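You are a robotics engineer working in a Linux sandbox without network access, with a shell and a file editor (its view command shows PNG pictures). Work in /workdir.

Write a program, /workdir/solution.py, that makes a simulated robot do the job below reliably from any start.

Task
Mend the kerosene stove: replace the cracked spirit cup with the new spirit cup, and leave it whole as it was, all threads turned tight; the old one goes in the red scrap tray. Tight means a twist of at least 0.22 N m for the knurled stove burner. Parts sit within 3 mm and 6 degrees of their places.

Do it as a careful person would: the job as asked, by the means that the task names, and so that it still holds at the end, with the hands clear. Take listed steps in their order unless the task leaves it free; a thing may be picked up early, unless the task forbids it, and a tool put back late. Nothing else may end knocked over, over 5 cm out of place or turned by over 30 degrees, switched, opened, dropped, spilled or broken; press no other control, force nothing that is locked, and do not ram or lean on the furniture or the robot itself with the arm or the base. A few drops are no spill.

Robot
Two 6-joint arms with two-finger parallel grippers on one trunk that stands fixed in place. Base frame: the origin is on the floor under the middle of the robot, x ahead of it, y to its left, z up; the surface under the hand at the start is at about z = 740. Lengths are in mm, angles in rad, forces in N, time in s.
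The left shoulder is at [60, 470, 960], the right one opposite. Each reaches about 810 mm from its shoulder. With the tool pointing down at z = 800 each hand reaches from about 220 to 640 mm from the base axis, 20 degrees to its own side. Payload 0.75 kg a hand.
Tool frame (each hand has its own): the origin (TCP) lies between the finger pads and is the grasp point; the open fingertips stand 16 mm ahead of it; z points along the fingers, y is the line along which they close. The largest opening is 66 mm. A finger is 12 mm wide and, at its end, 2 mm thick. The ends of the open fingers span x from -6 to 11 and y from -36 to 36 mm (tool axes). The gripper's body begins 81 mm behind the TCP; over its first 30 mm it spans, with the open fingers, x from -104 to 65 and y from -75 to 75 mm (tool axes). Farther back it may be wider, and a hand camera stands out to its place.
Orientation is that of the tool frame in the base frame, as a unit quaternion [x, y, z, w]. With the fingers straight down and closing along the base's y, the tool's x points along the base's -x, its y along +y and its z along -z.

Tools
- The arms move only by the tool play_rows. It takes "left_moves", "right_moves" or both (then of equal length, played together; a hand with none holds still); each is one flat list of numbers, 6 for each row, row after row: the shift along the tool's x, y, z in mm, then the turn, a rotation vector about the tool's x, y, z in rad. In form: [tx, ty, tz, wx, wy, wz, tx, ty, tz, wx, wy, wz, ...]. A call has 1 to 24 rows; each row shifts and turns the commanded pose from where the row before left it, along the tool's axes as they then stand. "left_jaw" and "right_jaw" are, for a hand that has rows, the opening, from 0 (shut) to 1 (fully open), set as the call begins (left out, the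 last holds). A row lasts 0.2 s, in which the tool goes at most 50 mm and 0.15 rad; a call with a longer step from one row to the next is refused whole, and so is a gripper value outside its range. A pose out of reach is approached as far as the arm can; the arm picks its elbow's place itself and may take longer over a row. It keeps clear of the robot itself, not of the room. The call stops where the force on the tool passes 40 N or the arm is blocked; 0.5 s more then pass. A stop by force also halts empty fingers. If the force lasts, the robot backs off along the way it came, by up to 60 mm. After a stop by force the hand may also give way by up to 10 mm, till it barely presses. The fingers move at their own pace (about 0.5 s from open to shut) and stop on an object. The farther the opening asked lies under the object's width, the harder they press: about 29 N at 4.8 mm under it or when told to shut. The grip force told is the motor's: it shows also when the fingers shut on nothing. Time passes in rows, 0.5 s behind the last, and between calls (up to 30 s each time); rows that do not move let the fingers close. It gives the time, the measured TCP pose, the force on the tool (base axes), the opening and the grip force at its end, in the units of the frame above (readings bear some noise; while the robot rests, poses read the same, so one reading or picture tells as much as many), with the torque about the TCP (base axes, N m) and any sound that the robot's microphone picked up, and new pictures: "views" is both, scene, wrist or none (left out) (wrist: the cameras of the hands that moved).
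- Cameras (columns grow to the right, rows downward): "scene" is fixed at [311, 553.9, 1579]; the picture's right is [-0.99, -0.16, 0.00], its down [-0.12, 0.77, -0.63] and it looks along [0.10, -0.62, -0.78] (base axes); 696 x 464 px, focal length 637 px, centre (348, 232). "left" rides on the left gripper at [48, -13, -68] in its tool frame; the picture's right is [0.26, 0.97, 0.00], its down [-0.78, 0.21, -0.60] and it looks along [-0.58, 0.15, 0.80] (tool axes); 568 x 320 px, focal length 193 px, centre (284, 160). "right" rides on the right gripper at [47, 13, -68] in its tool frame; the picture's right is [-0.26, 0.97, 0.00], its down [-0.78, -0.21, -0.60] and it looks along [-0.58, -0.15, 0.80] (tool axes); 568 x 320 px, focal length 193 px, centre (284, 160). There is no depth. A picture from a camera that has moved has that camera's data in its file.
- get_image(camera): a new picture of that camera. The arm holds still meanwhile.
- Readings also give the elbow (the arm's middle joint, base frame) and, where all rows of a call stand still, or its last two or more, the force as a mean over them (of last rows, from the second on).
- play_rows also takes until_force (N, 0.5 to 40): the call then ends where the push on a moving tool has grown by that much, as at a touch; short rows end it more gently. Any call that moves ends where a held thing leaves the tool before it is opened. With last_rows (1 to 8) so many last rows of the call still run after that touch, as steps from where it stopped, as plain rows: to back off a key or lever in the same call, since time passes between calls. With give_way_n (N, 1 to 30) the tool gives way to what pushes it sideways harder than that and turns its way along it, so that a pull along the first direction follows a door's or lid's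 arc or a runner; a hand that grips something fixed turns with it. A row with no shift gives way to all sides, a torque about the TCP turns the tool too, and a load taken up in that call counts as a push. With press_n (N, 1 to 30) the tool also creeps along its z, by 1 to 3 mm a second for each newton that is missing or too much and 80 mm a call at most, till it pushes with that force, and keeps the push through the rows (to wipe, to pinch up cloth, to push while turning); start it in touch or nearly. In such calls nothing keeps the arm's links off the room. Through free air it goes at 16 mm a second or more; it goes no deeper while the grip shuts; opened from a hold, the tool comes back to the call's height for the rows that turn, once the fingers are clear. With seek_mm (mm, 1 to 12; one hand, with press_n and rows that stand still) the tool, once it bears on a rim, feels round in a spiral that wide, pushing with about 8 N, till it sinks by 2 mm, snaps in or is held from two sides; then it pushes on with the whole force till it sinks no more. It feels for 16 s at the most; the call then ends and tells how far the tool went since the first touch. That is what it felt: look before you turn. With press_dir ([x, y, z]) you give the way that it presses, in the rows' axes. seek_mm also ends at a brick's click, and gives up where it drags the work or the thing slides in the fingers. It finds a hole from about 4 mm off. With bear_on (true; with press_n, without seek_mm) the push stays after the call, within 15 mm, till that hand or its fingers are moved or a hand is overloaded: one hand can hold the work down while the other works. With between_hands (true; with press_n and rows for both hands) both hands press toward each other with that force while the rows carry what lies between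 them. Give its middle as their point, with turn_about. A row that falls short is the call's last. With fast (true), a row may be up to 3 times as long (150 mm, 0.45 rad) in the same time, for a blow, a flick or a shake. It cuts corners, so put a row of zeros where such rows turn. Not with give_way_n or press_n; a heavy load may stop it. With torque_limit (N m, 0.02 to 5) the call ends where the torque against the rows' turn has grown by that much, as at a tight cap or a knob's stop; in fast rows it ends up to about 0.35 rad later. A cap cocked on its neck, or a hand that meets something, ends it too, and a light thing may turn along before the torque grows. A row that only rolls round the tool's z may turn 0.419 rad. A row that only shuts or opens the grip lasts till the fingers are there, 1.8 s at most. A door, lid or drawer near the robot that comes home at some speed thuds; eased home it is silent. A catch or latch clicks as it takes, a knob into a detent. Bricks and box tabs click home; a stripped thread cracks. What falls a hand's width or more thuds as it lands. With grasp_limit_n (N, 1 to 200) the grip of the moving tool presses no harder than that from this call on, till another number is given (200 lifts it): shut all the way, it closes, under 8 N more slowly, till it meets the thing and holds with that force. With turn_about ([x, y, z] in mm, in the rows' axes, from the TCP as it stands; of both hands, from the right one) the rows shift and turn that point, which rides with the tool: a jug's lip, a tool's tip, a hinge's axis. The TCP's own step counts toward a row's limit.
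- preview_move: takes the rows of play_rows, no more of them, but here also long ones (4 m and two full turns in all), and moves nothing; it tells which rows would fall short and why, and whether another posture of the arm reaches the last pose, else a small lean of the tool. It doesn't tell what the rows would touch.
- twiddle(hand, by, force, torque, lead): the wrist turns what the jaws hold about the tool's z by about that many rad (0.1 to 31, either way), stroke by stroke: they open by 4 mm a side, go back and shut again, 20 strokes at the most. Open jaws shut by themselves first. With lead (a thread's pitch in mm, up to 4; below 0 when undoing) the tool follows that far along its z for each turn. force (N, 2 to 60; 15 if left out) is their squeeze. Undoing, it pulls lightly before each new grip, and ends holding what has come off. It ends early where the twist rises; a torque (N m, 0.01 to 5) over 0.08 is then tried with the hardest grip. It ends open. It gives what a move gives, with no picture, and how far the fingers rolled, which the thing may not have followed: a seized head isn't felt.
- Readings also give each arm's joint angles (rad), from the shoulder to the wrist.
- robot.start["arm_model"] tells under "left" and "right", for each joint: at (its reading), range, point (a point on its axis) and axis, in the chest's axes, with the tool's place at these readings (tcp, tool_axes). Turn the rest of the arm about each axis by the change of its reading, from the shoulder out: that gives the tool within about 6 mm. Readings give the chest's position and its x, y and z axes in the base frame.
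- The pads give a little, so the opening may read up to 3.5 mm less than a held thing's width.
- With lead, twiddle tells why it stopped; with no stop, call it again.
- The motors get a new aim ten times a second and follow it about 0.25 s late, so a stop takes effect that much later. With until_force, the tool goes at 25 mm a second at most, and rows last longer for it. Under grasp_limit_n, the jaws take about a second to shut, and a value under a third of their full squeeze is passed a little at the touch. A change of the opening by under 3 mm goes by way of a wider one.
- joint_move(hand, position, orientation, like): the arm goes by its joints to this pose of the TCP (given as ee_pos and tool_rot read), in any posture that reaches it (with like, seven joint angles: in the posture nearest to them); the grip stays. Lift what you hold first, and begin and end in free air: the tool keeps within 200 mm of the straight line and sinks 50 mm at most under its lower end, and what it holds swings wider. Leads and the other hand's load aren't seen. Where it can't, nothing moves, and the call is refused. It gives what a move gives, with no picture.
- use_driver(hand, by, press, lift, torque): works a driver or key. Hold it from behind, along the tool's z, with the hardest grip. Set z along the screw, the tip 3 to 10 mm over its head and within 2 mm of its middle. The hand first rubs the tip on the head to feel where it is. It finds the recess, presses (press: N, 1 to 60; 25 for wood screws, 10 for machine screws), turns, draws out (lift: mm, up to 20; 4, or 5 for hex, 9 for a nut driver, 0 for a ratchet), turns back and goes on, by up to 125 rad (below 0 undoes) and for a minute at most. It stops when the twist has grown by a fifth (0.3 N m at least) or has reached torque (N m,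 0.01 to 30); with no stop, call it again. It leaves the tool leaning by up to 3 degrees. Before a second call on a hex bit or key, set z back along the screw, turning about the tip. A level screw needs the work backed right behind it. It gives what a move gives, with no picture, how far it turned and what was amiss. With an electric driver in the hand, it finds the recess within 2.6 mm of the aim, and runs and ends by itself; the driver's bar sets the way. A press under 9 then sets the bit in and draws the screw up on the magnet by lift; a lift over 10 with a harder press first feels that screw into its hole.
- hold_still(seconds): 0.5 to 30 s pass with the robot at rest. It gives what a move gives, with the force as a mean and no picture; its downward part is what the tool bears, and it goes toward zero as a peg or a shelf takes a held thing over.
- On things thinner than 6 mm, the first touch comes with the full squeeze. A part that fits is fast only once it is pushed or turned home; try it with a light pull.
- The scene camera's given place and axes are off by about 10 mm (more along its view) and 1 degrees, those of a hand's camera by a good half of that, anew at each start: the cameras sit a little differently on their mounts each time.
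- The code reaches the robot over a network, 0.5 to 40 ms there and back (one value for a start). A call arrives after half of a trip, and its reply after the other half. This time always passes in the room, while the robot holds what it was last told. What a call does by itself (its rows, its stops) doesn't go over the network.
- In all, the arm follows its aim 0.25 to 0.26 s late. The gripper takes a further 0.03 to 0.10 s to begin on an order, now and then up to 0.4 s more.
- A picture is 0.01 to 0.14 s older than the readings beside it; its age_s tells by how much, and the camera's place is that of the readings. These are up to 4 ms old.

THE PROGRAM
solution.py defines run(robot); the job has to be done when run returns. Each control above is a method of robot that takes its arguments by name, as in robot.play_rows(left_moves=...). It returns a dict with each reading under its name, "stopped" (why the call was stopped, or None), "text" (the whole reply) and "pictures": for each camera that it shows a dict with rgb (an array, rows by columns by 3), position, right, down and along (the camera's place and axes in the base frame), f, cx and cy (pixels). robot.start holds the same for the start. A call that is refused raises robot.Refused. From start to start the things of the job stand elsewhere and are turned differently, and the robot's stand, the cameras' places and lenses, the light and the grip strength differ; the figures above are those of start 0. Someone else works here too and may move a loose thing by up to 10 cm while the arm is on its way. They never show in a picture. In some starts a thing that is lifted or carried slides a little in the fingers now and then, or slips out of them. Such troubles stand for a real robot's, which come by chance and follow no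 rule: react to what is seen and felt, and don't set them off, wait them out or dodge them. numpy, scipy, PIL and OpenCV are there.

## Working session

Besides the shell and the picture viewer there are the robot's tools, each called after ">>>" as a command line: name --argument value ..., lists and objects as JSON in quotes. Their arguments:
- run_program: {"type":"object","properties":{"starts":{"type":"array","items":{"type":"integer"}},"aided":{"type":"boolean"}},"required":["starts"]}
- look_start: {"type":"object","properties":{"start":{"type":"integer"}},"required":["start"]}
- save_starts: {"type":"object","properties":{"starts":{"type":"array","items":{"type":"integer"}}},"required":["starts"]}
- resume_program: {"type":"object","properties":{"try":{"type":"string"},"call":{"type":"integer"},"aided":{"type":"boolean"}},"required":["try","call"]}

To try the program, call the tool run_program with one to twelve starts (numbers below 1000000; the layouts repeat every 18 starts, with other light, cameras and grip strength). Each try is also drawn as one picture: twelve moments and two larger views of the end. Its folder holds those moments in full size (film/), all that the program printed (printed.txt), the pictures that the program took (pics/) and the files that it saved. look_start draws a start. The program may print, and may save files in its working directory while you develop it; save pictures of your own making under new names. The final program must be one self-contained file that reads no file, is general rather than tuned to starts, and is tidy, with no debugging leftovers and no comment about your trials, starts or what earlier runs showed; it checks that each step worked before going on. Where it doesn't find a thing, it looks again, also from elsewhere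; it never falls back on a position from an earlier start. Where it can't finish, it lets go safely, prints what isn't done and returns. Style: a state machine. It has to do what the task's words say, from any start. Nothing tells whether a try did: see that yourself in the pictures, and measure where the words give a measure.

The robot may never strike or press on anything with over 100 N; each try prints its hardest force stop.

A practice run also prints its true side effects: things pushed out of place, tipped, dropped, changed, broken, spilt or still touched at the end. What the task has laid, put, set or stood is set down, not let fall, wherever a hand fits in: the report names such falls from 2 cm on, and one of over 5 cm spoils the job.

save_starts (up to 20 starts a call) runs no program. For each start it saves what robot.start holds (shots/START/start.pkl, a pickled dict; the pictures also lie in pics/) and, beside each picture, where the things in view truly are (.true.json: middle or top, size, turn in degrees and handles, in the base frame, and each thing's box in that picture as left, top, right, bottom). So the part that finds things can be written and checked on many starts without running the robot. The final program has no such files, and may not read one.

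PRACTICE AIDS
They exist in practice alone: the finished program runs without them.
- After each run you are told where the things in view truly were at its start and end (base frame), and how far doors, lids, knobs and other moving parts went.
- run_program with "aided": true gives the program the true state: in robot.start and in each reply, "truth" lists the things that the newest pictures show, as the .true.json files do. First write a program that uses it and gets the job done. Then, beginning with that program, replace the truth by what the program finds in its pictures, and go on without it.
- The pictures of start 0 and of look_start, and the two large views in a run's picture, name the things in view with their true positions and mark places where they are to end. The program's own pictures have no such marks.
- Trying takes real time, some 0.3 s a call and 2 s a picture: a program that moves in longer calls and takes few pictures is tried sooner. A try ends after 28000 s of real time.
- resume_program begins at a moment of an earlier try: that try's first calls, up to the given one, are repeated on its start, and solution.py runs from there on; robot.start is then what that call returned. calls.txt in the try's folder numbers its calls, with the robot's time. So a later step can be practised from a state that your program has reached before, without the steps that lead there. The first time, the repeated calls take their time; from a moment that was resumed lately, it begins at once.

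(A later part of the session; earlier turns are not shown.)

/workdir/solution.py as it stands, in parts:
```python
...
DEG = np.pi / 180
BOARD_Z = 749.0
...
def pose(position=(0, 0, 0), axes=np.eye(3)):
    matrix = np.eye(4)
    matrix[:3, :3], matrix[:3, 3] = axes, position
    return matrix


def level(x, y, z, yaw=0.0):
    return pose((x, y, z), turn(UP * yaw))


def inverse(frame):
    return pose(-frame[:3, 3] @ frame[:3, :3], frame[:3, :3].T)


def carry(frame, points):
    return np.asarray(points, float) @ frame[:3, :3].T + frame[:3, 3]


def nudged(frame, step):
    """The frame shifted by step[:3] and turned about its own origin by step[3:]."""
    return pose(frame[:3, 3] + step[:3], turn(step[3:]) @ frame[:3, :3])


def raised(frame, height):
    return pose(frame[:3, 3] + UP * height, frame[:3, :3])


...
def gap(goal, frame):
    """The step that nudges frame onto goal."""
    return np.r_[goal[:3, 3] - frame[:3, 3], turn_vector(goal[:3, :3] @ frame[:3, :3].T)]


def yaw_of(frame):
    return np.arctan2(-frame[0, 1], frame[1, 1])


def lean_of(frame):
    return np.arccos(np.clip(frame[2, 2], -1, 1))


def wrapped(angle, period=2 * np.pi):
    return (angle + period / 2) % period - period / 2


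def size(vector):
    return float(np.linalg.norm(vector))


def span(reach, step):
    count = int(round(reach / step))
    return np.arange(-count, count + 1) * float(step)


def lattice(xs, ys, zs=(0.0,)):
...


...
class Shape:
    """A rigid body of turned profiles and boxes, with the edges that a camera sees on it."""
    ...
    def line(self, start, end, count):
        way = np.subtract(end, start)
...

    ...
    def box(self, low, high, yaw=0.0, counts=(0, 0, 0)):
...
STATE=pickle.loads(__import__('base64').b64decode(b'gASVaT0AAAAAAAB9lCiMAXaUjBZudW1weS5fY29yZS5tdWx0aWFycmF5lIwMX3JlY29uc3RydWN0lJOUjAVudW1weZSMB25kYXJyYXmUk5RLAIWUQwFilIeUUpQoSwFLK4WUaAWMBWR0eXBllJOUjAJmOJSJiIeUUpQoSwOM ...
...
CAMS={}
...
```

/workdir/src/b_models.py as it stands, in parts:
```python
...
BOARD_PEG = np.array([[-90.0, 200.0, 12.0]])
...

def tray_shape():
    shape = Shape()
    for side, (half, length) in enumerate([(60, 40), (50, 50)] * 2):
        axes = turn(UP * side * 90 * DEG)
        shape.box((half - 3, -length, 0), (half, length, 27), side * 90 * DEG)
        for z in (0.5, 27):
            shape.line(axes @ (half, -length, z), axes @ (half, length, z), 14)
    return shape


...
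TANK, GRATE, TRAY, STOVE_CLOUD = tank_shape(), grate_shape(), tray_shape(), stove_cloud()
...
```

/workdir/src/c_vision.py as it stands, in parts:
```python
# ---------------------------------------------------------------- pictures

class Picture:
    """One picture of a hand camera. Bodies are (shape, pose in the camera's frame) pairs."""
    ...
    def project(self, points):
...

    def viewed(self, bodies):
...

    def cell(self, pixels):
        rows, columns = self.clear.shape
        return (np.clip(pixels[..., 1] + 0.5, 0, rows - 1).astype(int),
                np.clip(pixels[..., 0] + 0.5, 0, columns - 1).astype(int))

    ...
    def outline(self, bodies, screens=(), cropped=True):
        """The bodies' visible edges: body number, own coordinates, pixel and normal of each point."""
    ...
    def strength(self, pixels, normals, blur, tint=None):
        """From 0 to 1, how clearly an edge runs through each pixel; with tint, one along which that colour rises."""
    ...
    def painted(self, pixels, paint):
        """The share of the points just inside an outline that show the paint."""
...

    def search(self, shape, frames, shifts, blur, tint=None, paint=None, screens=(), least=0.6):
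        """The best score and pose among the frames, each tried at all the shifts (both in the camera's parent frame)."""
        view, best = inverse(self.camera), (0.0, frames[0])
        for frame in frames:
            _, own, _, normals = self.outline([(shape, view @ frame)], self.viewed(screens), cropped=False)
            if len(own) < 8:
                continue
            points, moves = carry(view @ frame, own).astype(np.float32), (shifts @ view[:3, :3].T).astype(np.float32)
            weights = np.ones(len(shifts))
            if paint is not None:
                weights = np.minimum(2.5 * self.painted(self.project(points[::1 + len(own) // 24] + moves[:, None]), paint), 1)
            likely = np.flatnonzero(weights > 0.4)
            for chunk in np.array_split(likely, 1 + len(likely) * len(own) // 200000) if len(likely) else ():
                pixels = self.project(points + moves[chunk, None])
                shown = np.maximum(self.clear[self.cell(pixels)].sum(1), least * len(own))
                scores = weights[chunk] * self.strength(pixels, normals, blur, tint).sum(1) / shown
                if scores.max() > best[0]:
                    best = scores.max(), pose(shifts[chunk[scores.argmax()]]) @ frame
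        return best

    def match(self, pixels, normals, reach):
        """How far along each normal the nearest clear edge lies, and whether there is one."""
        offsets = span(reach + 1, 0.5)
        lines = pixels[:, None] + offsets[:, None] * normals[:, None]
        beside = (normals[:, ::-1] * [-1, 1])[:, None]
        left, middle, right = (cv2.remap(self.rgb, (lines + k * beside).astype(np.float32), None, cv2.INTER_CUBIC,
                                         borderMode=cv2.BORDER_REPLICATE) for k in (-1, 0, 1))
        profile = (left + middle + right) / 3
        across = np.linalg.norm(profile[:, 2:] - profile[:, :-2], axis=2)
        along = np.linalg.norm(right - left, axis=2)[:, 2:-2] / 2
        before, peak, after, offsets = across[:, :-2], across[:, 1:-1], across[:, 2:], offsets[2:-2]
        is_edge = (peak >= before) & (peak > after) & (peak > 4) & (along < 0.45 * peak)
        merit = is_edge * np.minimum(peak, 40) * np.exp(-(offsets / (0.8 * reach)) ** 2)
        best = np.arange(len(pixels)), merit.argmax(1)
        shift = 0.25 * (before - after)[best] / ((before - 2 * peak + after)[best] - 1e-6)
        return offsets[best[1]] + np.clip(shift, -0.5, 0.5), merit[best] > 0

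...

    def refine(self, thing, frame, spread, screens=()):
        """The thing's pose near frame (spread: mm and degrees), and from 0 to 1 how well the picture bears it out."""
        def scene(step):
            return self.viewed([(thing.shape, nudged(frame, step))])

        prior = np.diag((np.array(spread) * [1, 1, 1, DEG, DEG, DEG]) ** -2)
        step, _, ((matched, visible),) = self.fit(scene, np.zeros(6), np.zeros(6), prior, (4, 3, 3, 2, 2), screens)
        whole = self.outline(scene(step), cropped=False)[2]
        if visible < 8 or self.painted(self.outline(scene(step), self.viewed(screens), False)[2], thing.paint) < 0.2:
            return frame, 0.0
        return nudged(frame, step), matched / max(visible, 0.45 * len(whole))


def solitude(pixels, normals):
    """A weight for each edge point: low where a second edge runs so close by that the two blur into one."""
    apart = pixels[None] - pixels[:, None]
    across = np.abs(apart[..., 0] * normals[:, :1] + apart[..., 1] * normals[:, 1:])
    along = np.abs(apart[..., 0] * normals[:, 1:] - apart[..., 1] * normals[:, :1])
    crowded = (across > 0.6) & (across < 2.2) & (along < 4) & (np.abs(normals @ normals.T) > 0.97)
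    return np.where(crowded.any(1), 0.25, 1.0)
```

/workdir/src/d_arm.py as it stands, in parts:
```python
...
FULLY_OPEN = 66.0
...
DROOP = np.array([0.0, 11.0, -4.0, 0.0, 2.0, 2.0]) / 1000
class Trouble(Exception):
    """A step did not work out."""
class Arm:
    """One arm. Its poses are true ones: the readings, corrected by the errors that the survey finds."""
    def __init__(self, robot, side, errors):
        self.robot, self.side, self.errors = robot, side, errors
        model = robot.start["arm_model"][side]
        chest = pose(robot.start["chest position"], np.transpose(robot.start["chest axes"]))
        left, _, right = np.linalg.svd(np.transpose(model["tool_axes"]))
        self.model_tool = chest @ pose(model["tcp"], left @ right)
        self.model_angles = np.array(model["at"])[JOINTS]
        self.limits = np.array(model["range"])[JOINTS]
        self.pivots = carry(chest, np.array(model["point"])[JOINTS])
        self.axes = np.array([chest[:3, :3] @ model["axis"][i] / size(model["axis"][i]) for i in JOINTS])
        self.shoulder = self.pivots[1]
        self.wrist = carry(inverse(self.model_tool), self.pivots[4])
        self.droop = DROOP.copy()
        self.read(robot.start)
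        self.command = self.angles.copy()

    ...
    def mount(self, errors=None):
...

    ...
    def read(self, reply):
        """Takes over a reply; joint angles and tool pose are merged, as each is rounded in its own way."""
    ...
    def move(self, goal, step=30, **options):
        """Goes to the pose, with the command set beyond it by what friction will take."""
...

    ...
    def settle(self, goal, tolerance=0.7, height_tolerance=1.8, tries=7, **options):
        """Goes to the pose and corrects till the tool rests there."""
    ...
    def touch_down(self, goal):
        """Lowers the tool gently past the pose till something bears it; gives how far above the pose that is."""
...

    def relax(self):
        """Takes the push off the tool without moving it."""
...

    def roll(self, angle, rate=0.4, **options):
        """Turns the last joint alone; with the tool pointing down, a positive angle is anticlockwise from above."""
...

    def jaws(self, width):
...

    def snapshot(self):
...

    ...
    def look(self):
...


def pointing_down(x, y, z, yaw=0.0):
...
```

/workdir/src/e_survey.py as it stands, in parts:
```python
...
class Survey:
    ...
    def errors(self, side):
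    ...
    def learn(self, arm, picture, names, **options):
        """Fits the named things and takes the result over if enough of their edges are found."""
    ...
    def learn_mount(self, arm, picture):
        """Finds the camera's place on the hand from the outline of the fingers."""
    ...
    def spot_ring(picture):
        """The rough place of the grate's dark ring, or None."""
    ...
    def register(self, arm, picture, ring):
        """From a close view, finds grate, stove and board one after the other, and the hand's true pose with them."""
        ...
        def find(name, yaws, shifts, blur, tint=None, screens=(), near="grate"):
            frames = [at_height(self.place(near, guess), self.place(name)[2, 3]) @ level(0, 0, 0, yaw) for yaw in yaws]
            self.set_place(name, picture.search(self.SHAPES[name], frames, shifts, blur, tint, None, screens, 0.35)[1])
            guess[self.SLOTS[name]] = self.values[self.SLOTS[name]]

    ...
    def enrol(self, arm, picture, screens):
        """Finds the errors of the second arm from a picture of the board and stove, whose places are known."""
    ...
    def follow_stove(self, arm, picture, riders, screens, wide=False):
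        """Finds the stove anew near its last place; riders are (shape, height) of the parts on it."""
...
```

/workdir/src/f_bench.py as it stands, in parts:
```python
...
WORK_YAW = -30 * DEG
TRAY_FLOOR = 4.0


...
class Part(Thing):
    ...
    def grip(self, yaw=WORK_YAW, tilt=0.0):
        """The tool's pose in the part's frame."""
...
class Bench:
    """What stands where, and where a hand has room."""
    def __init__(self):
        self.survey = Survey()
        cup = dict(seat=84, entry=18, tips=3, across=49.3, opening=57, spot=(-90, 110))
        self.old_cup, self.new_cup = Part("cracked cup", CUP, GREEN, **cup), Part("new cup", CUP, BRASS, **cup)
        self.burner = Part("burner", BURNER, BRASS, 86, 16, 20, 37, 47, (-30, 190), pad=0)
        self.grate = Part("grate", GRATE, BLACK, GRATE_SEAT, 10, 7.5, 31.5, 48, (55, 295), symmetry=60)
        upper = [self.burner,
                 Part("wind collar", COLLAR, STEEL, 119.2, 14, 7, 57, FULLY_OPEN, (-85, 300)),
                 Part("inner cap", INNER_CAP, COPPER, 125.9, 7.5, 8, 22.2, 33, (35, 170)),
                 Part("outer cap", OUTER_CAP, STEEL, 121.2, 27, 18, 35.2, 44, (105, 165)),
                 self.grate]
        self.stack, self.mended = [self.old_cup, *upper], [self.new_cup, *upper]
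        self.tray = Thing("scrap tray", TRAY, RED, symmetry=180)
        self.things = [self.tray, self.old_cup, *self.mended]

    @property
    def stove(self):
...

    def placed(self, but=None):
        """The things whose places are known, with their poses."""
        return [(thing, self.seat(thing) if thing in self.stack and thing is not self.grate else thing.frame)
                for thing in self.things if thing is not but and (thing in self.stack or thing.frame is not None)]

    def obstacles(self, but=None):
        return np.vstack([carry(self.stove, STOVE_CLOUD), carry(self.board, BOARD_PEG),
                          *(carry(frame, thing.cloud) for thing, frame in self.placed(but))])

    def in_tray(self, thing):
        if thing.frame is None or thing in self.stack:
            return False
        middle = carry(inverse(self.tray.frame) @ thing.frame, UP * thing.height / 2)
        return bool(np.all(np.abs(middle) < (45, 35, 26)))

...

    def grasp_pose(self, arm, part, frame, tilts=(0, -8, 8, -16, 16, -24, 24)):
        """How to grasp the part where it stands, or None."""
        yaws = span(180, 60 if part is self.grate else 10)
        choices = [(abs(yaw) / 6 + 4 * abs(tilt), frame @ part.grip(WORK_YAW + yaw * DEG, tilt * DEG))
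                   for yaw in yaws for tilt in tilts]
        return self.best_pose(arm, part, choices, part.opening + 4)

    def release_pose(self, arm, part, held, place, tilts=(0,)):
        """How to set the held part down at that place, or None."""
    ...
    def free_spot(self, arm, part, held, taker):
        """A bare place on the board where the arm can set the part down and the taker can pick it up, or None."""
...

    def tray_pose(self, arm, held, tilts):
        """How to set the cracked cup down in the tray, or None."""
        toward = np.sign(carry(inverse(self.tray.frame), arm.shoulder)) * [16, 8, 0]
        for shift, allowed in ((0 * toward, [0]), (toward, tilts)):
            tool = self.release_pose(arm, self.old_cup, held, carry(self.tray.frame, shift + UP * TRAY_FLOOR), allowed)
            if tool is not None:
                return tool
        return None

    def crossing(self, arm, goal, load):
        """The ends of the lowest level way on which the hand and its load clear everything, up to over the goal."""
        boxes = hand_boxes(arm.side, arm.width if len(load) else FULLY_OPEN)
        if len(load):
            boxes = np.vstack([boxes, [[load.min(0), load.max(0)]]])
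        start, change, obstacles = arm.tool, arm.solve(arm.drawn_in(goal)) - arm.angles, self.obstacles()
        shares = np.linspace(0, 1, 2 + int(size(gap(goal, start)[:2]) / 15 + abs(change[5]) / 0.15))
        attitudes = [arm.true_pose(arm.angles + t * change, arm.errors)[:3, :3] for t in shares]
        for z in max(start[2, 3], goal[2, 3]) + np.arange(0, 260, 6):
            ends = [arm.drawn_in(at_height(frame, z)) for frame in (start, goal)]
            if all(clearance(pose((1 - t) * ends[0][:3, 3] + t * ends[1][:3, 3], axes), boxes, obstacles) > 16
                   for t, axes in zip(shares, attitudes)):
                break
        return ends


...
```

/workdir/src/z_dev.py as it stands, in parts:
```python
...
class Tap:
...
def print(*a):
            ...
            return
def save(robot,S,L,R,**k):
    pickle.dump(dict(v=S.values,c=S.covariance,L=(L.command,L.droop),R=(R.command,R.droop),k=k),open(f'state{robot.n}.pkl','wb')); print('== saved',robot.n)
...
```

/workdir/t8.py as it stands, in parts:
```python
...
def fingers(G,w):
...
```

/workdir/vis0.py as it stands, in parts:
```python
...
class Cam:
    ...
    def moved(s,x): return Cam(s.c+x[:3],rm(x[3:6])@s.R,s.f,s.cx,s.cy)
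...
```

View /workdir/v/a.png

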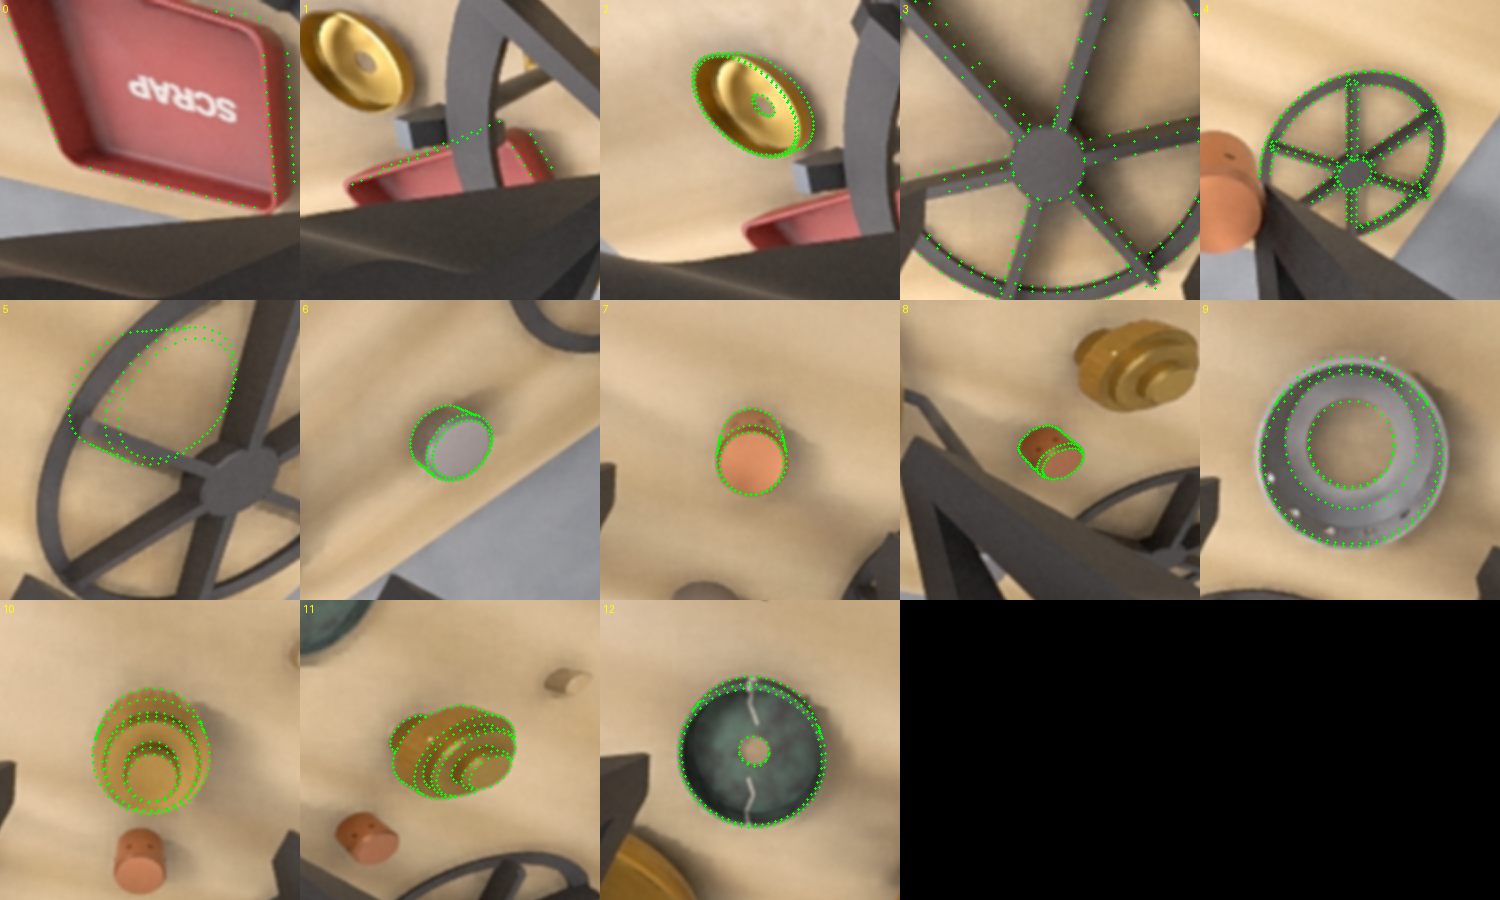

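```bash
cd /workdir && python3 - <<'E'
s=open('src/b_models.py').read()
s=s.replace('''        shape.box((half - 3, -length, 0), (half, length, 27), side * 90 * DEG)
        for z in (0.5, 27):
            shape.line(axes @ (half, -length, z), axes @ (half, length, z), 14)
''','''        for out, low, high, rim in ((half - 5, 0, 24, 0.5), (half, 24, 27, 27)):
            shape.box((out - 3, -length - 8, low), (out, length + 8, high), side * 90 * DEG)
            shape.line(axes @ (out, -length, rim), axes @ (out, length, rim), 18)
''').replace('''def tray_shape():
    shape = Shape()
''','''def tray_shape():
    shape = Shape().box((-54, -44, 0), (54, 44, 4))
''')
open('src/b_models.py','w').write(s)

s=open('src/c_vision.py').read()
a=s.index("    def search(self"); b=s.index("    def match(self")
s=s[:a]+'''    def rank(self, shape, frames, shifts, blur, tint=None, paint=None, screens=(), least=0.6):
        """(score, pose) for each frame at its best shift, best first; both are given in the camera's parent frame."""
        view, ranked = inverse(self.camera), []
        for frame in frames:
            _, own, _, normals = self.outline([(shape, view @ frame)], self.viewed(screens), cropped=False)
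            if len(own) < 8:
                continue
            points, moves = carry(view @ frame, own).astype(np.float32), (shifts @ view[:3, :3].T).astype(np.float32)
            weights = np.ones(len(shifts))
            if paint is not None:
                sample = self.project(points[::1 + len(own) // 24] + moves[:, None])
                weights = np.minimum(2.5 * self.painted(sample, paint), 1)
            likely = np.flatnonzero(weights > 0.4)
            if len(likely):
                pixels = self.project(points + moves[likely, None])
                shown = np.maximum(self.clear[self.cell(pixels)].sum(1), least * len(own))
                scores = weights[likely] * self.strength(pixels, normals, blur, tint).sum(1) / shown
                ranked.append((scores.max(), pose(shifts[likely[scores.argmax()]]) @ frame))
        return sorted(ranked, key=lambda entry: -entry[0])

    def search(self, shape, frames, shifts, blur, tint=None, **options):
        return next(iter(self.rank(shape, frames, shifts, blur, tint, **options)), (0.0, frames[0]))

'''+s[b:]
a=s.index("    def refine(self"); b=s.index("def solitude")
s=s[:a]+'''    def refine(self, thing, frame, spread, screens):
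        """From 0 to 1, how well the picture bears out the thing near that pose (spread: mm and degrees), and where."""
        def scene(step):
            return self.viewed([(thing.shape, nudged(frame, step))])

        prior = np.diag((np.array(spread) * [1, 1, 1, DEG, DEG, DEG]) ** -2)
        step, _, ((matched, visible),) = self.fit(scene, np.zeros(6), np.zeros(6), prior, (4, 4, 3, 3, 2, 2), screens)
        if visible < 8 or self.painted(self.outline(scene(step), self.viewed(screens), False)[2], thing.paint) < 0.2:
            return 0.0, frame
        return matched / max(visible, 0.45 * len(self.outline(scene(step), cropped=False)[0])), nudged(frame, step)

    def find(self, thing, frames, shifts, spread, screens=(), expected=None, tries=6):
        """The best of the refined poses that start from the search's leading hits and from the expected pose."""
        hits = self.rank(thing.shape, frames, shifts, 2, paint=thing.paint, least=0.5)[:tries]
        found = [self.refine(thing, frame, spread, screens) for _, frame in hits]
        if expected is not None:
            quality, frame = self.refine(thing, expected, spread, screens)
            found.append((quality + 0.03, frame))
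        return max(found, key=lambda entry: entry[0], default=(0.0, None))


'''+s[b:]
open('src/c_vision.py','w').write(s)
s=open('src/e_survey.py').read()
s=s.replace("shifts, blur, tint, None, screens, 0.35)","shifts, blur, tint, screens=screens, least=0.35)")
open('src/e_survey.py','w').write(s)
E
cat > src/g_job.py <<'E'

# ---------------------------------------------------------------- skills

SURE = 0.55
STROKE = 240 * DEG


class Worker:
    """The arms' skills. One arm works at a time; held is the pose of its part in the tool frame, or None."""

    def __init__(self, robot):
        self.robot, self.bench = robot, Bench()
        self.survey = self.bench.survey
        self.left, self.right = (Arm(robot, side, self.survey.errors(side)) for side in ("left", "right"))
        self.arm, self.part, self.held = self.left, None, None
        self.right_enrolled = False

    def travel(self, goal, **options):
        """Goes up, across and down to the pose; an empty hand opens once it is up."""
        load = [] if self.held is None else carry(self.held, self.part.cloud)
        up, over = self.bench.crossing(self.arm, goal, load)
        if up[2, 3] > self.arm.tool[2, 3] + 3:
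            self.arm.move(up, step=20, rest=0)
        jaw = FULLY_OPEN if self.held is None else None
        if over[2, 3] > goal[2, 3] + 3:
            self.arm.move(over, rest=0, jaw=jaw)
        self.arm.move(goal, step=22, **{"jaw": jaw, **options})

    def use(self, arm):
        """Sends the other arm home; the right arm finds its bearings when it is first needed."""
        if arm is not self.arm:
            self.travel(self.arm.home)
            self.arm = arm
        x, y = self.bench.stove[:2, 3]
        for back, aside, yaw in [(40, 190, 30), (80, 230, -15), (0, 150, 0), (60, 260, 50)]:
            if arm is self.left or self.right_enrolled:
                return
            self.travel(pointing_down(x - back, y - aside, 1020, yaw * DEG))
            picture = arm.snapshot()
            self.right_enrolled = self.survey.learn_mount(arm, picture) and self.survey.enrol(arm, picture, self.bench.placed())
        if not self.right_enrolled:
            raise Trouble("the right hand's camera doesn't find the board")

    def carried(self):
        return [] if self.held is None else [(self.part.shape, self.arm.tool @ self.held)]

    def screens(self, thing):
        return [(TANK, self.bench.stove), *self.bench.placed(but=thing), *self.carried()]

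    def see_stove(self, picture):
        """Brings the stove's place up to date, from higher up if it is not where it was; tells how far it has moved."""
        before, riders = self.bench.stove, [(part.shape, part.seat) for part in self.bench.stack]
        seen = self.survey.follow_stove(self.arm, picture, riders, self.carried())
        for back, yaw in () if seen else ((0, -30), (60, 30), (-30, -100)):
            self.travel(pointing_down(before[0, 3] - back, before[1, 3], 1020, yaw * DEG))
            seen = self.survey.follow_stove(self.arm, self.arm.look(), riders, self.carried(), wide=True)
            if seen:
                return np.inf
        if not seen:
            raise Trouble("the stove is not to be seen")
        return size(gap(self.bench.stove, before)[:2])

    def see_held(self, picture):
        """Measures how the part sits in the fingers."""
        part, camera, picture.camera = self.part, picture.camera, self.arm.mount()
        grips = [inverse(part.grip(yaw_of(inverse(self.held)), tilt)) for tilt in span(56, 4) * DEG]
        quality, held = picture.find(part, grips, lattice(span(10, 1), [0], span(12, 1)), (2, 0.4, 2, 0.6, 2.5, 1),
                                     expected=self.held, tries=12)
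        picture.camera = camera
        if quality < SURE - 0.1:
            raise Trouble(f"the {part.name} is not to be seen in the hand")
        self.held = held

    def see_on_stove(self, picture, part):
        """Looks for the part at and round its seat, also askew; tells whether it is there."""
        seat = self.bench.seat(part) @ level(0, 0, 0, yaw_of(part.frame) - yaw_of(self.bench.stove))
        screens = self.bench.placed(but=part)
        quality, frame = picture.find(part, [seat @ level(0, 0, 0, yaw) for yaw in part.yaws],
                                      lattice(span(3, 1), span(3, 1), np.arange(0, part.entry + 2, 2)),
                                      (0.7, 0.7, 2, 1.5, 1.5, 3), screens, expected=seat)
        if quality >= SURE:
            part.frame = frame
        return quality >= SURE

    def spot(self, picture, thing):
        """Looks for a loose thing, first where it was and then all over the board; tells whether it is seen."""
        spread, screens, quality = (3, 3, 1.5, 1, 1, 4), self.screens(thing), 0
        if thing.frame is not None:
            quality, frame = picture.find(thing, [thing.frame], lattice(span(12, 1), span(12, 1)), spread, screens, thing.frame)
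        if quality < SURE + 0.1:
            tiles = carry(self.bench.board, lattice(span(140, 70), span(420, 70)))
            tiles = tiles[picture.shows(tiles, margin=60)]
            frames = [level(*tile, yaw) for tile in tiles for yaw in thing.yaws[1::2] if thing.yaws.any()] or [level(*tile) for tile in tiles]
            elsewhere = picture.find(thing, frames, lattice(span(35, 2.5), span(35, 2.5)), spread, screens, tries=10)
            if elsewhere[0] > quality + 0.05:
                quality, frame = elsewhere
        if quality >= SURE:
            thing.frame = frame
        return quality >= SURE

    def search(self, thing):
        """Looks for a loose thing from one viewpoint after another, beginning near its last place."""
        near = (self.bench.board @ pose((0, -150, 0)) if thing.frame is None else thing.frame)[:3, 3]
        points = sorted(carry(self.bench.board, lattice([-70, 70], span(240, 160) + 80)[:]), key=lambda point: size(point - near))
        for number, point in enumerate([near, *points]):
            self.travel(pointing_down(point[0], point[1], 1010, (0, -60, 60)[number % 3] * DEG))
            if self.spot(self.arm.look(), thing):
                return
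        raise Trouble(f"the {thing.name} is not to be seen")

    def reach_round(self, tool):
        """Brings the open fingers round the part."""
        above = tool @ pose((0, 0, self.part.tips - self.part.height - 5))
        self.arm.settle(above, tolerance=1.3, height_tolerance=3, step=12, jaw=self.part.opening)
        self.arm.settle(tool, step=5)

    def close(self):
        self.arm.jaws(0)
        if abs(self.arm.width - self.part.across) > 3.5:
            raise Trouble(f"the fingers have missed the {self.part.name}")

    def lift(self, height):
        """Takes the gripped part straight up."""
        self.held = inverse(self.arm.tool) @ self.part.frame
        self.bench.lifted = self.part
        self.arm.move(raised(self.arm.tool, height), step=4)
        if self.arm.width < self.part.across - 8:
            raise Trouble(f"the {self.part.name} has slipped")

    def let_go(self):
        """Opens the fingers without a push on them and draws them back till the part is in view."""
        if self.held is not None:
            self.part.frame, self.held, self.bench.lifted = self.arm.tool @ self.held, None, None
        self.arm.relax()
        self.arm.jaws(self.part.opening)
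        self.arm.move(self.arm.tool @ pose((0, 0, self.part.tips - self.part.height - 25)), step=8)

    def over_stove(self):
        """Takes the empty hand over the part's seat and gives a picture from there."""
        for _ in range(3):
            self.travel(raised(self.bench.seat(self.part) @ self.part.grip(), self.part.height - self.part.tips + 30))
            picture = self.arm.look()
            if self.see_stove(picture) < 12:
                return picture
        raise Trouble("the stove doesn't stay in place")

    def misfit(self):
        """How far the part is off its seat: sideways and upward in mm, and its lean in degrees."""
        offset = inverse(self.bench.seat(self.part)) @ self.part.frame
        return np.array([size(offset[:2, 3]), offset[2, 3], lean_of(offset) / DEG])


# ---------------------------------------------------------------- states

class Job(Worker):
    """The state machine. Each method is a state and returns the next one."""

    def survey_bench(self):
        self.right.move(self.right.home)
        picture = Picture(self.robot.start["pictures"]["left"])
        for x, y, yaw in ((330, 150, 0), (400, 50, 30), (400, 280, -30), (300, 0, 0)):
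            self.survey.learn_mount(self.left, picture)
            ring = self.survey.spot_ring(picture)
            if ring is not None:
                self.left.move(pointing_down(ring[0, 3] - 20, ring[1, 3], 1010, yaw * DEG))
                if self.survey.register(self.left, self.left.look(), ring):
                    return self.look_round
            self.left.move(pointing_down(x, y, 1100, yaw * DEG))
            picture = self.left.snapshot()
        self.reason = "the stove was not found"
        return self.report

    def look_round(self):
        bench, views = self.bench, 0
        for x, y, z, yaw in ((-60, 170, 990, -70), (-30, 0, 990, 60), (-40, -60, 990, -10), (0, 0, 980, -90)):
            self.left.move(bench.stove @ pointing_down(x, y, z - BOARD_Z, yaw * DEG))
            picture = self.left.snapshot()
            self.survey.learn_mount(self.left, picture)
            views += self.survey.learn(self.left, picture, ["grate", "stove", "board"], reaches=(8, 6, 4, 3, 2, 2))
            if views == 3:
                break
        for part in bench.stack:
            part.frame = bench.seat(part)
        bench.grate.frame = self.survey.place("grate")
        for thing in (bench.tray, bench.new_cup):
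            self.spot(picture, thing)
        return self.choose

    def choose(self):
        bench = self.bench
        for thing in (bench.tray, bench.new_cup):
            if thing.frame is None:
                self.search(thing)
        if bench.stack != bench.mended[:len(bench.stack)]:
            self.part = bench.stack[-1]
            return self.unscrew if self.part is bench.burner else self.take_off
        if not bench.in_tray(bench.old_cup):
            self.part = bench.old_cup
        elif len(bench.stack) < len(bench.mended):
            self.part = bench.mended[len(bench.stack)]
        else:
            return self.inspect
        return self.pick_up

    def unscrew(self):
        self.use(self.left)
        self.over_stove()
        start = self.bench.seat(self.part) @ self.part.grip(WORK_YAW - STROKE / 2)
        self.arm.roll(-STROKE / 2)
        self.reach_round(start)
        for stroke in range(5):
            if stroke:
                self.arm.relax()
                self.arm.jaws(self.part.opening)
                self.arm.roll(-STROKE)
                self.arm.settle(raised(start, stroke), tolerance=1, step=5)
            self.close()
            self.arm.roll(STROKE, rate=0.22)
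        self.let_go()
        return self.take_off

    def take_off(self):
        part, bench = self.part, self.bench
        self.use(self.left)
        if not self.see_on_stove(self.over_stove(), part):
            raise Trouble(f"the {part.name} is not to be seen on the stove")
        yaw = yaw_of(bench.stove) + wrapped(yaw_of(part.frame) - yaw_of(bench.stove), 60 * DEG) * (part is bench.grate)
        self.reach_round(level(*part.frame[:3, 3], yaw) @ part.grip())
        self.close()
        bench.stack.remove(part)
        self.lift(part.entry + 8)
        return self.deliver

    def pick_up(self):
        part, bench = self.part, self.bench
        arm, tool = self.bench.taker(part, self.left, self.right)
        self.use(arm)
        self.travel(raised(tool, part.height - part.tips + 35))
        before = part.frame
        if not self.spot(arm.look(), part):
            self.search(part)
            return self.pick_up
        if size(gap(part.frame, before) * [1, 1, 1, 50, 50, 50]) > 10:
            return self.pick_up
        self.reach_round(nudged(tool, gap(part.frame, before) * [1, 1, 1, 0, 0, 1]))
        self.close()
        self.lift(12)
        return self.deliver

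    def deliver(self):
        bench = self.bench
        if self.part is bench.old_cup:
            return self.scrap
        due = bench.stack + [self.part] == bench.mended[:len(bench.stack) + 1]
        return self.fit if due and self.arm is self.left else self.put_aside

    def put_aside(self):
        part, bench, arm = self.part, self.bench, self.arm
        taker = bench.scrapper(self.left, self.right) if part is bench.old_cup else self.left
        place = bench.free_spot(arm, part, self.held, taker)
        self.travel(raised(bench.release_pose(arm, part, self.held, place), 22))
        self.see_held(arm.look())
        tool = bench.release_pose(arm, part, self.held, place)
        if tool is None:
            raise Trouble(f"the {part.name} has shifted in the fingers")
        arm.move(raised(tool, 5), step=8)
        if arm.touch_down(tool) > 7:
            raise Trouble(f"something lies under the {part.name}")
        self.let_go()
        if not self.spot(arm.look(), part):
            self.search(part)
        return self.choose

    def scrap(self):
        bench, arm = self.bench, self.arm
        tool = bench.tray_pose(arm, self.held) if arm is bench.scrapper(self.left, self.right) else None
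        if tool is None:
            return self.put_aside
        self.travel(raised(tool, 70))
        before, picture = bench.tray.frame, arm.look()
        self.see_held(picture)
        if not self.spot(picture, bench.tray):
            self.search(bench.tray)
            return self.scrap
        tool = bench.tray_pose(arm, self.held)
        if tool is None or size(gap(bench.tray.frame, before)[:2]) > 12:
            return self.scrap
        self.travel(raised(tool, 8))
        if arm.touch_down(tool) > 10:
            raise Trouble("the cracked cup doesn't get down into the tray")
        self.let_go()
        if not self.spot(arm.look(), self.part):
            self.search(self.part)
        return self.choose

    def fit(self):
        part, bench, arm = self.part, self.bench, self.arm
        self.travel(raised(bench.fitting_pose(part, self.held), part.entry + 16))
        picture = arm.look()
        self.see_held(picture)
        if self.see_stove(picture) > 12:
            return self.fit
        tool = bench.fitting_pose(part, self.held)
        arm.settle(raised(tool, part.entry + 3), tolerance=0.5, step=5)
        arm.move(raised(tool, 2), step=2.5, free=False)
        if arm.touch_down(tool) > (7.5 if part is bench.burner else 2.5):
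            raise Trouble(f"the {part.name} doesn't go down on its seat")
        self.let_go()
        bench.stack.append(part)
        return self.screw_in if part is bench.burner else self.check_seat

    def screw_in(self):
        return None

    def check_seat(self):
        if self.see_on_stove(self.over_stove(), self.part) and np.all(self.misfit() < (2.2, 2.2, 4)):
            return self.choose
        raise Trouble(f"the {self.part.name} doesn't sit in its place")

    def inspect(self):
        return None

    def report(self):
        return None

E
python3 - <<'E'
s=open('/workdir/src/f_bench.py').read()
a=s.index("    def placed("); b=s.index("    def in_tray")
s=s[:a]+'''    def placed(self, but=None):
        """Shapes and poses of the things that stand somewhere known."""
        return [(thing.shape, level(*self.seat(thing)[:3, 3], yaw_of(thing.frame)) if thing in self.stack else thing.frame)
                for thing in self.things if thing not in (but, self.lifted) and thing.frame is not None]

    def obstacles(self, but=None):
        return np.vstack([carry(self.stove, STOVE_CLOUD), carry(self.board, BOARD_PEG),
                          *(carry(frame, shape.points[::3]) for shape, frame in self.placed(but))])

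'''+s[b:]
s=s.replace("        self.things = [self.tray, self.old_cup, *self.mended]\n","        self.things = [self.tray, self.old_cup, *self.mended]\n        self.lifted = None\n")
s=s.replace("tilts=(0, -8, 8, -16, 16, -24, 24)","tilts=TILTS").replace("def tray_pose(self, arm, held, tilts)","def tray_pose(self, arm, held, tilts=TILTS)").replace("TRAY_FLOOR = 4.0","TRAY_FLOOR = 4.0\nTILTS = (0, -6, 6, -12, 12, -20, 20, -28, 28)")
s=s.replace("    def crossing(",'''    def fitting_pose(self, part, held):
        """The tool's pose at which the held part sits on its seat."""
        yaw = WORK_YAW - yaw_of(inverse(held))
        if part is self.grate:
            yaw -= wrapped(yaw, 60 * DEG)
        return self.seat(part) @ level(0, 0, 0, yaw) @ inverse(held)

    def scrapper(self, left, right):
        """The arm that reaches the tray with the least tilt."""
        held = inverse(self.old_cup.grip())
        for count, arm in itertools.product((3, 5, 9), (left, right)):
            if self.tray_pose(arm, held, TILTS[:count]) is not None:
                return arm
        raise Trouble("the tray is out of reach")

    def taker(self, part, left, right):
        """The arm that is to pick the part up, and how."""
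        arms = (right, left) if part is self.old_cup and self.scrapper(left, right) is right else (left, right)
        for count, arm in itertools.product((3, 5, 9), arms):
            tool = self.grasp_pose(arm, part, level(*part.frame[:3, 3], yaw_of(part.frame)), TILTS[:count])
            if tool is not None:
                return arm, tool
        raise Trouble(f"no hand gets at the {part.name}")

    def crossing(''')
open('/workdir/src/f_bench.py','w').write(s)
s=open('/workdir/src/c_vision.py').read()
s=s.replace('''    def cell(self''','''    def shows(self, points, margin):
        """Which of the points lie in the picture or within so many pixels of it."""
        points = carry(inverse(self.camera), points)
        return (points[:, 2] > 30) & np.all(np.abs(self.project(points) - self.centre) < self.centre + margin, axis=1)

    def cell(self''')
open('/workdir/src/c_vision.py','w').write(s)
s=open('/workdir/src/d_arm.py').read()
s=s.replace("        self.droop = DROOP.copy()\n        self.read","        self.home = pointing_down(260, 420 if side == \"left\" else -420, 1080)\n        self.droop = DROOP.copy()\n        self.read")
open('/workdir/src/d_arm.py','w').write(s)
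s=open('/workdir/src/z_dev.py').read()
s=s[:s.index("def save(robot")]+'''
K=np.array([1,1,1,57.3,57.3,57.3]); CAMS={}; STATES={}
def snap(J,state):
    simple={k:v for k,v in J.__dict__.items() if k not in('robot','bench','survey','left','right','arm','part') and not callable(v)}
    return pickle.loads(pickle.dumps(dict(v=J.survey.values,c=J.survey.covariance,arms=[(a.command,a.droop) for a in (J.left,J.right)],simple=simple,arm=J.arm.side,part=J.part and J.part.name,
        frames={t.name:t.frame for t in J.bench.things},stack=[p.name for p in J.bench.stack],state=state)))
def unsnap(J,s):
    J.survey.values[:]=s['v']; J.survey.covariance=s['c']; n={t.name:t for t in J.bench.things}
    for a,(c,d) in zip((J.left,J.right),s['arms']): a.command,a.droop=c,d
    J.__dict__.update(s['simple']); J.arm=getattr(J,s['arm']); J.part=n.get(s['part']); J.bench.stack=[n[k] for k in s['stack']]
    for k,f in s['frames'].items(): n[k].frame=f
    J.bench.lifted=None if J.held is None else J.part
    return s['state'] and getattr(J,s['state'])
def wrap(cls,name,after):
    f=getattr(cls,name)
    def g(s,*a,**k):
        r=f(s,*a,**k); after(s,r,*a,**k); return r
    setattr(cls,name,g)
JOB=[]
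def _pic(s,P):
    if JOB: CAMS[s.robot.n]=dict(cam=s.tool@s.mount(),tool=s.tool,w=s.width,snap=snap(JOB[0],None))
    P.n=s.robot.n
def nn(P): return getattr(P,'n',0)
def fr(f): return '-' if f is None else '%s lean %.1f yaw %.1f'%(f[:3,3].round(1),min(lean_of(f),np.pi-lean_of(f))/DEG,yaw_of(f)/DEG)
wrap(Arm,'snapshot',_pic)
wrap(Picture,'find',lambda P,r,t,fs,*a,**k:print('    find',nn(P),t.name,len(fs),'q %.2f'%r[0],fr(r[1])))
wrap(Survey,'learn',lambda S,r,arm,P,names,**k:print('    learn',nn(P),arm.side,r,getattr(P,'counts',np.zeros(1)).ravel(),S.values[37:40]*[1,1,57.3],'cam',(gap(P.camera,arm.tool@arm.mount())*K).round(1)))
wrap(Arm,'touch_down',lambda A,r,g,*a,**k:print('    touch',A.robot.n,'%.1f'%r,(gap(g,A.tool)*K).round(1),A.force.round(1)))
wrap(Arm,'settle',lambda A,r,g,*a,**k:print('    settle',A.robot.n,(gap(g,A.tool)*K).round(1)))
wrap(Worker,'close',lambda W,r,*a:print('    close',W.robot.n,W.arm.width,W.arm.reply[W.arm.side+'_finger_force']))
wrap(Worker,'lift',lambda W,r,*a:print('    lift',W.robot.n,W.arm.width,W.arm.force))
def dump(robot):
    pickle.dump(robot.log,open('log.pkl','wb')); pickle.dump(CAMS,open('cams.pkl','wb')); pickle.dump(STATES,open('states.pkl','wb'))
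def boot(robot):
    robot=Tap(robot); J=Job(robot); JOB.append(J); state=J.survey_bench
    if 'STATE' in globals(): state=unsnap(J,STATE); robot.n=CALL; robot.log=[robot.log[0]]*(CALL+1)
    return robot,J,state
def enter(J,state):
    STATES[J.robot.n]=snap(J,state.__name__); print(J.robot.n,'%.0fs'%J.arm.reply['time_s'],state.__name__,J.part and J.part.name)
'''
open('/workdir/src/z_dev.py','w').write(s)
E
cat > mk.py <<'E'
import sys,glob,base64,pickle
s=''.join(open(f).read() for f in sorted(glob.glob('src/*.py')))
for f in sys.argv[1:]:
    if ':' in f:
        r,n=f.split(':'); st=pickle.load(open(f'runs/{r}/states.pkl','rb'))[int(n)]
        s+="CALL=%s\nSTATE=pickle.loads(__import__('base64').b64decode(%r))\n"%(n,base64.b64encode(pickle.dumps(st)))
    else: s+=open(f).read()
open('solution.py','w').write(s)
E
cat > go.py <<'E'
def run(robot):
    robot,J,state=boot(robot)
    try:
        while state and robot.n<900: enter(J,state); state=state()
    except Exception: print(traceback.format_exc())
    finally: dump(robot)
E
python3 mk.py go.py && python3 -c "import solution"
```

```text
(no output)
```

>>> run_program --starts '[0]' --aided true

```text
start 0: the program ran to its end; ended at 131 s after 79 calls; force stops 0; side effects: none; picture: runs/013_start0/film.png
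truly, at the start (base frame, mm): new spirit cup middle [343.0, -71.0, 756.0], turned -125.0 degrees; steel wind collar middle [404.0, 130.0, 880.0], turned -90.0 degrees; perforated outer cap middle [404.0, 130.0, 886.0], turned -90.0 degrees; black pan grate middle [404.0, 130.0, 915.0], turned -90.0 degrees; knurled stove burner middle [404.0, 130.0, 859.0], turned -90.0 degrees; cracked spirit cup middle [404.0, 130.0, 840.0], turned -90.0 degrees; kero scrap top [444.0, -60.0, 753.0], turned -90.0 degrees; red scrap tray middle [444.0, -60.0, 763.0], turned -90.0 degrees; brass stove tank middle [409.0, 118.0, 833.0], turned -90.0 degrees; kerosene stove board middle [379.0, 130.0, 750.0], turned -90.0 degrees; kerosene stove leaflet middle [699.0, 23.0, 873.0], turned -100.0 degrees
truly, at the end (base frame, mm): new spirit cup middle [343.0, -71.0, 756.0], turned -125.0 degrees; steel wind collar middle [404.0, 130.0, 880.0], turned -86.0 degrees; copper inner cap middle [417.0, 297.0, 760.0], turned -89.0 degrees; perforated outer cap middle [486.0, 291.0, 765.0], turned -146.0 degrees; black pan grate middle [440.0, 425.0, 757.0], turned -74.0 degrees; knurled stove burner middle [404.0, 130.0, 859.0], turned -90.0 degrees; cracked spirit cup middle [404.0, 130.0, 840.0], turned -90.0 degrees; kero scrap top [444.0, -60.0, 753.0], turned -90.0 degrees; brass stove tank middle [408.0, 118.0, 833.0], turned -90.0 degrees; kerosene stove board middle [379.0, 130.0, 750.0], turned -90.0 degrees; red scrap tray middle [444.0, -60.0, 763.0], turned -90.0 degrees; kerosene stove leaflet middle [699.0, 23.0, 873.0], turned -100.0 degrees; teal pack towel middle [415.0, -612.0, 761.0], its own corners [[511.0, -531.0, 741.0], [486.0, -605.0, 741.0], [375.0, -714.0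, 758.0], [432.0, -541.0, 747.0]], 22% lying open
```

```bash
cd /workdir; D=$(ls -d runs/* | tail -1); echo $D; cut -c1-150 $D/dbg.txt
```

```text
runs/013_start0
0 0s survey_bench None
    learn 3 left True [274 353  90 150  47  49] [404.78 118.93  -0.84] cam [ 0.  0.  0. -0.  0. -0.]
3 8s look_round None
    learn 5 left True [245 358 104 155  53  58] [404.96 118.23  -1.12] cam [-0.   0.1 -0.   0.   0.  -0. ]
    learn 7 left True [249 308  50  92  53  54] [404.76 118.06  -1.27] cam [ 0.2 -0.2  0.1 -0.   0.   0. ]
    learn 9 left True [217 284  92 167  44  47] [404.97 117.36  -1.26] cam [-0.3 -0.   0.   0.   0.   0.1]
    find 9 scrap tray 972 q 0.95 [446.5 -65.3 749.6] lean 1.4 yaw -1.4
    find 9 new cup 54 q 0.77 [339.3 -83.6 747.9] lean 0.9 yaw -0.0
9 22s choose None
9 22s take_off grate
    learn 12 left True [ 83 113  33  36] [404.93 117.75  -1.15] cam [ 0.  -0.2 -0.  -0.  -0.  -0. ]
    find 12 grate 13 q 0.80 [404.8 117.9 907.4] lean 0.1 yaw -1.2
    settle 13 [ 0.1 -0.8 -0.8 -0.1 -0.2  0.1]
    settle 15 [-0.1 -0.3  1.1 -0.  -0.2 -0.3]
    close 16 34.7 29.4
    lift 17 34.7 [-0.1 -0.5 -5.8]
17 42s deliver grate
17 42s put_aside grate
    find 21 grate 29 q 0.84 [ 2.3  0.1 21.8] lean 0.4 yaw -30.1
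    touch 23 2.7 [-0.3  1.4 -2.7  0.2 -0.1  0.3] [-8.2 -0.5  9. ]
    find 27 grate 1 q 0.87 [447.7 413.5 751.6] lean 0.2 yaw 14.9
27 57s choose grate
27 57s take_off outer cap
    learn 30 left True [124 149  36  36] [405.01 117.88  -1.1 ] cam [-0.  -0.1 -0.2 -0.  -0.  -0. ]
    find 30 outer cap 1 q 0.87 [405.2 117.7 870.3] lean 0.4 yaw -1.3
    settle 32 [-0.  -0.2  2.6 -0.1 -0.3 -0. ]
    settle 36 [-0.5  0.4  1.1  0.2 -0.1 -0.1]
    close 37 34.3 28.9
    lift 38 34.3 [-0.1 -0.8 -4.5]
38 74s deliver outer cap
38 74s put_aside outer cap
    find 42 outer cap 29 q 1.00 [ 3.4  0.3 33.2] lean 0.3 yaw -29.7
    touch 44 1.4 [-1.6  1.3 -1.4  0.2  0.4  0.1] [ 3.7 -2.6  7.8]
    find 48 outer cap 1 q 0.93 [491.4 278.2 750.2] lean 0.5 yaw -60.4
48 88s choose outer cap
48 88s take_off inner cap
    learn 51 left True [124 157  37  37] [405.22 118.25  -1.04] cam [ 0.  -0.1 -0.2  0.  -0.  -0.1]
    find 51 inner cap 1 q 0.95 [405.4 118.2 874.9] lean 0.2 yaw -1.3
    settle 52 [-0.8 -0.6  0.7 -0.1  0.2 -0.4]
    settle 53 [ 0.2  0.5 -1.8  0.2 -0.1  0.4]
    close 54 21.8 28.7
    lift 55 21.8 [-0.6  0.2 -3.2]
55 99s deliver inner cap
55 99s put_aside inner cap
    find 59 inner cap 29 q 1.01 [ 3.3  0.1 25.8] lean 0.7 yaw -30.2
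    touch 61 0.8 [-0.4  1.  -0.8 -0.  -0.3  0. ] [-6.5  3.   6.9]
    find 65 inner cap 1 q 0.94 [422.1 285.8 751.2] lean 0.1 yaw 0.2
65 112s choose inner cap
65 112s take_off wind collar
    learn 68 left True [122 152  35  35] [405.05 118.19  -1.07] cam [ 0.  0. -0.  0. -0. -0.]
    find 68 wind collar 1 q 0.73 [404.8 117.6 866.9] lean 0.8 yaw -1.3
    settle 69 [-1.1 -0.5  0.2  0.   0.4 -0.1]
    settle 77 [ 0.5 -0.5  2.3 -0.1 -0.3 -0.1]
    close 78 56.2 29.2
   STOP 79 stopped in row 8 (left hand): the held thing left the tool; the commanded pose is now the measured one
Traceback (most recent call last):
  File "solution.py", line 1380, in run
    while state and robot.n<900: enter(J,state); state=state()
                                                       ~~~~~^^
  File "solution.py", line 1202, in take_off
    self.lift(part.entry + 8)
    ~~~~~~~~~^^^^^^^^^^^^^^^^
  File "solution.py", line 1354, in g
    r=f(s,*a,**k); after(s,r,*a,**k); return r
  File "solution.py", line 1097, in lift
    self.arm.move(raised(self.arm.tool, height), step=4)
    ~~~~~~~~~~~~~^^^^^^^^^^^^^^^^^^^^^^^^^^^^^^^^^^^^^^^
  File "solution.py", line 581, in move
    self.drive(wanted - self.droop + PLAY * np.clip((wanted - self.angles) / 0.003, -1, 1), step, **options)
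    ~~~~~~~~~~^^^^^^^^^^^^^^^^^^^^^^^^^^^^^^^^^^^^^^^^^^^^^^^^^^^^^^^^^^^^^^^^^^^^^^^^^^^^^^^^^^^^^^^^^^^^^^
  File "solution.py", line 572, in drive
    self.play(rows + [np.zeros(6)] * rest, **options)
    ~~~~~~~~~^^^^^^^^^^^^^^^^^^^^^^^^^^^^^^^^^^^^^^^^
  File "solution.py", line 556, in play
    raise Trouble(stop)
<run_path>.Trouble: stopped in row 8 (left hand): the held thing left the tool; the commanded pose is now the measured one
```

```bash
cd /workdir && wc -l src/*.py && python3 - <<'E'
import pickle
log=pickle.load(open('runs/013_start0/log.pkl','rb'))
for e in log[77:80]: print(e['n'],e['time_s'],e['left_ee_pos'],e['left_gripper_width'],e['left_finger_force'],e['left_ft_force'],len(e['args']['left_moves'])//6)
print(log[79]['text'][-700:])
E
cat runs/013_start0/printed.txt | head; ls runs/013_start0/film
```

```text
  169 src/a_geometry.py
   93 src/b_models.py
  173 src/c_vision.py
  211 src/d_arm.py
  145 src/e_survey.py
  180 src/f_bench.py
  325 src/g_job.py
   80 src/z_dev.py
 1376 total
77 126.0 [410.8, 132.7, 884.6] 65.9 0.1 [3.2, -2.0, -2.1] 2
78 127.5 [410.9, 132.9, 885.0] 56.2 29.2 [2.6, -2.9, 0.6] 4
79 130.5 [411.7, 132.3, 910.4] 0.0 22.3 [-0.8, 1.9, -0.7] 8
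 0.0
left_finger_force: 22.3
left_joint angles: [0.794, 0.545, 0.0, 1.285, -0.072, 1.36, 0.262]
left_elbow: [204.9, 323.0, 1186.0]
right_ee_pos: [254.8, -423.2, 1079.9]
right_tool_rot: [-0.001, 1.0, 0.01, 0.007]
right_ft_force: [0.8, -0.2, -0.2]
right_torque: [0.02, 0.02, -0.01]
right_gripper_width: 65.9
right_finger_force: 0.0
right_joint angles: [0.222, -0.534, 0.0, 2.002, 0.016, 1.658, 0.22]
right_elbow: [-39.0, -491.9, 1247.9]
left joints allow a turn about the tool's z of: [3.316, -2.793]
chest position: [-0.0, 0.1, 960.0]
chest axes: [[1.0, 0.0, 0.0], [0.0, 1.0, 0.0], [0.0, 0.0, 1.0]]
stopped in row 8 (left hand): the held thing left the tool; the commanded pose is now the measured one
00_0s.png
01_14s.png
02_28s.png
03_40s.png
04_52s.png
05_64s.png
06_69s.png
07_81s.png
08_94s.png
09_106s.png
10_118s.png
11_131s.png
```

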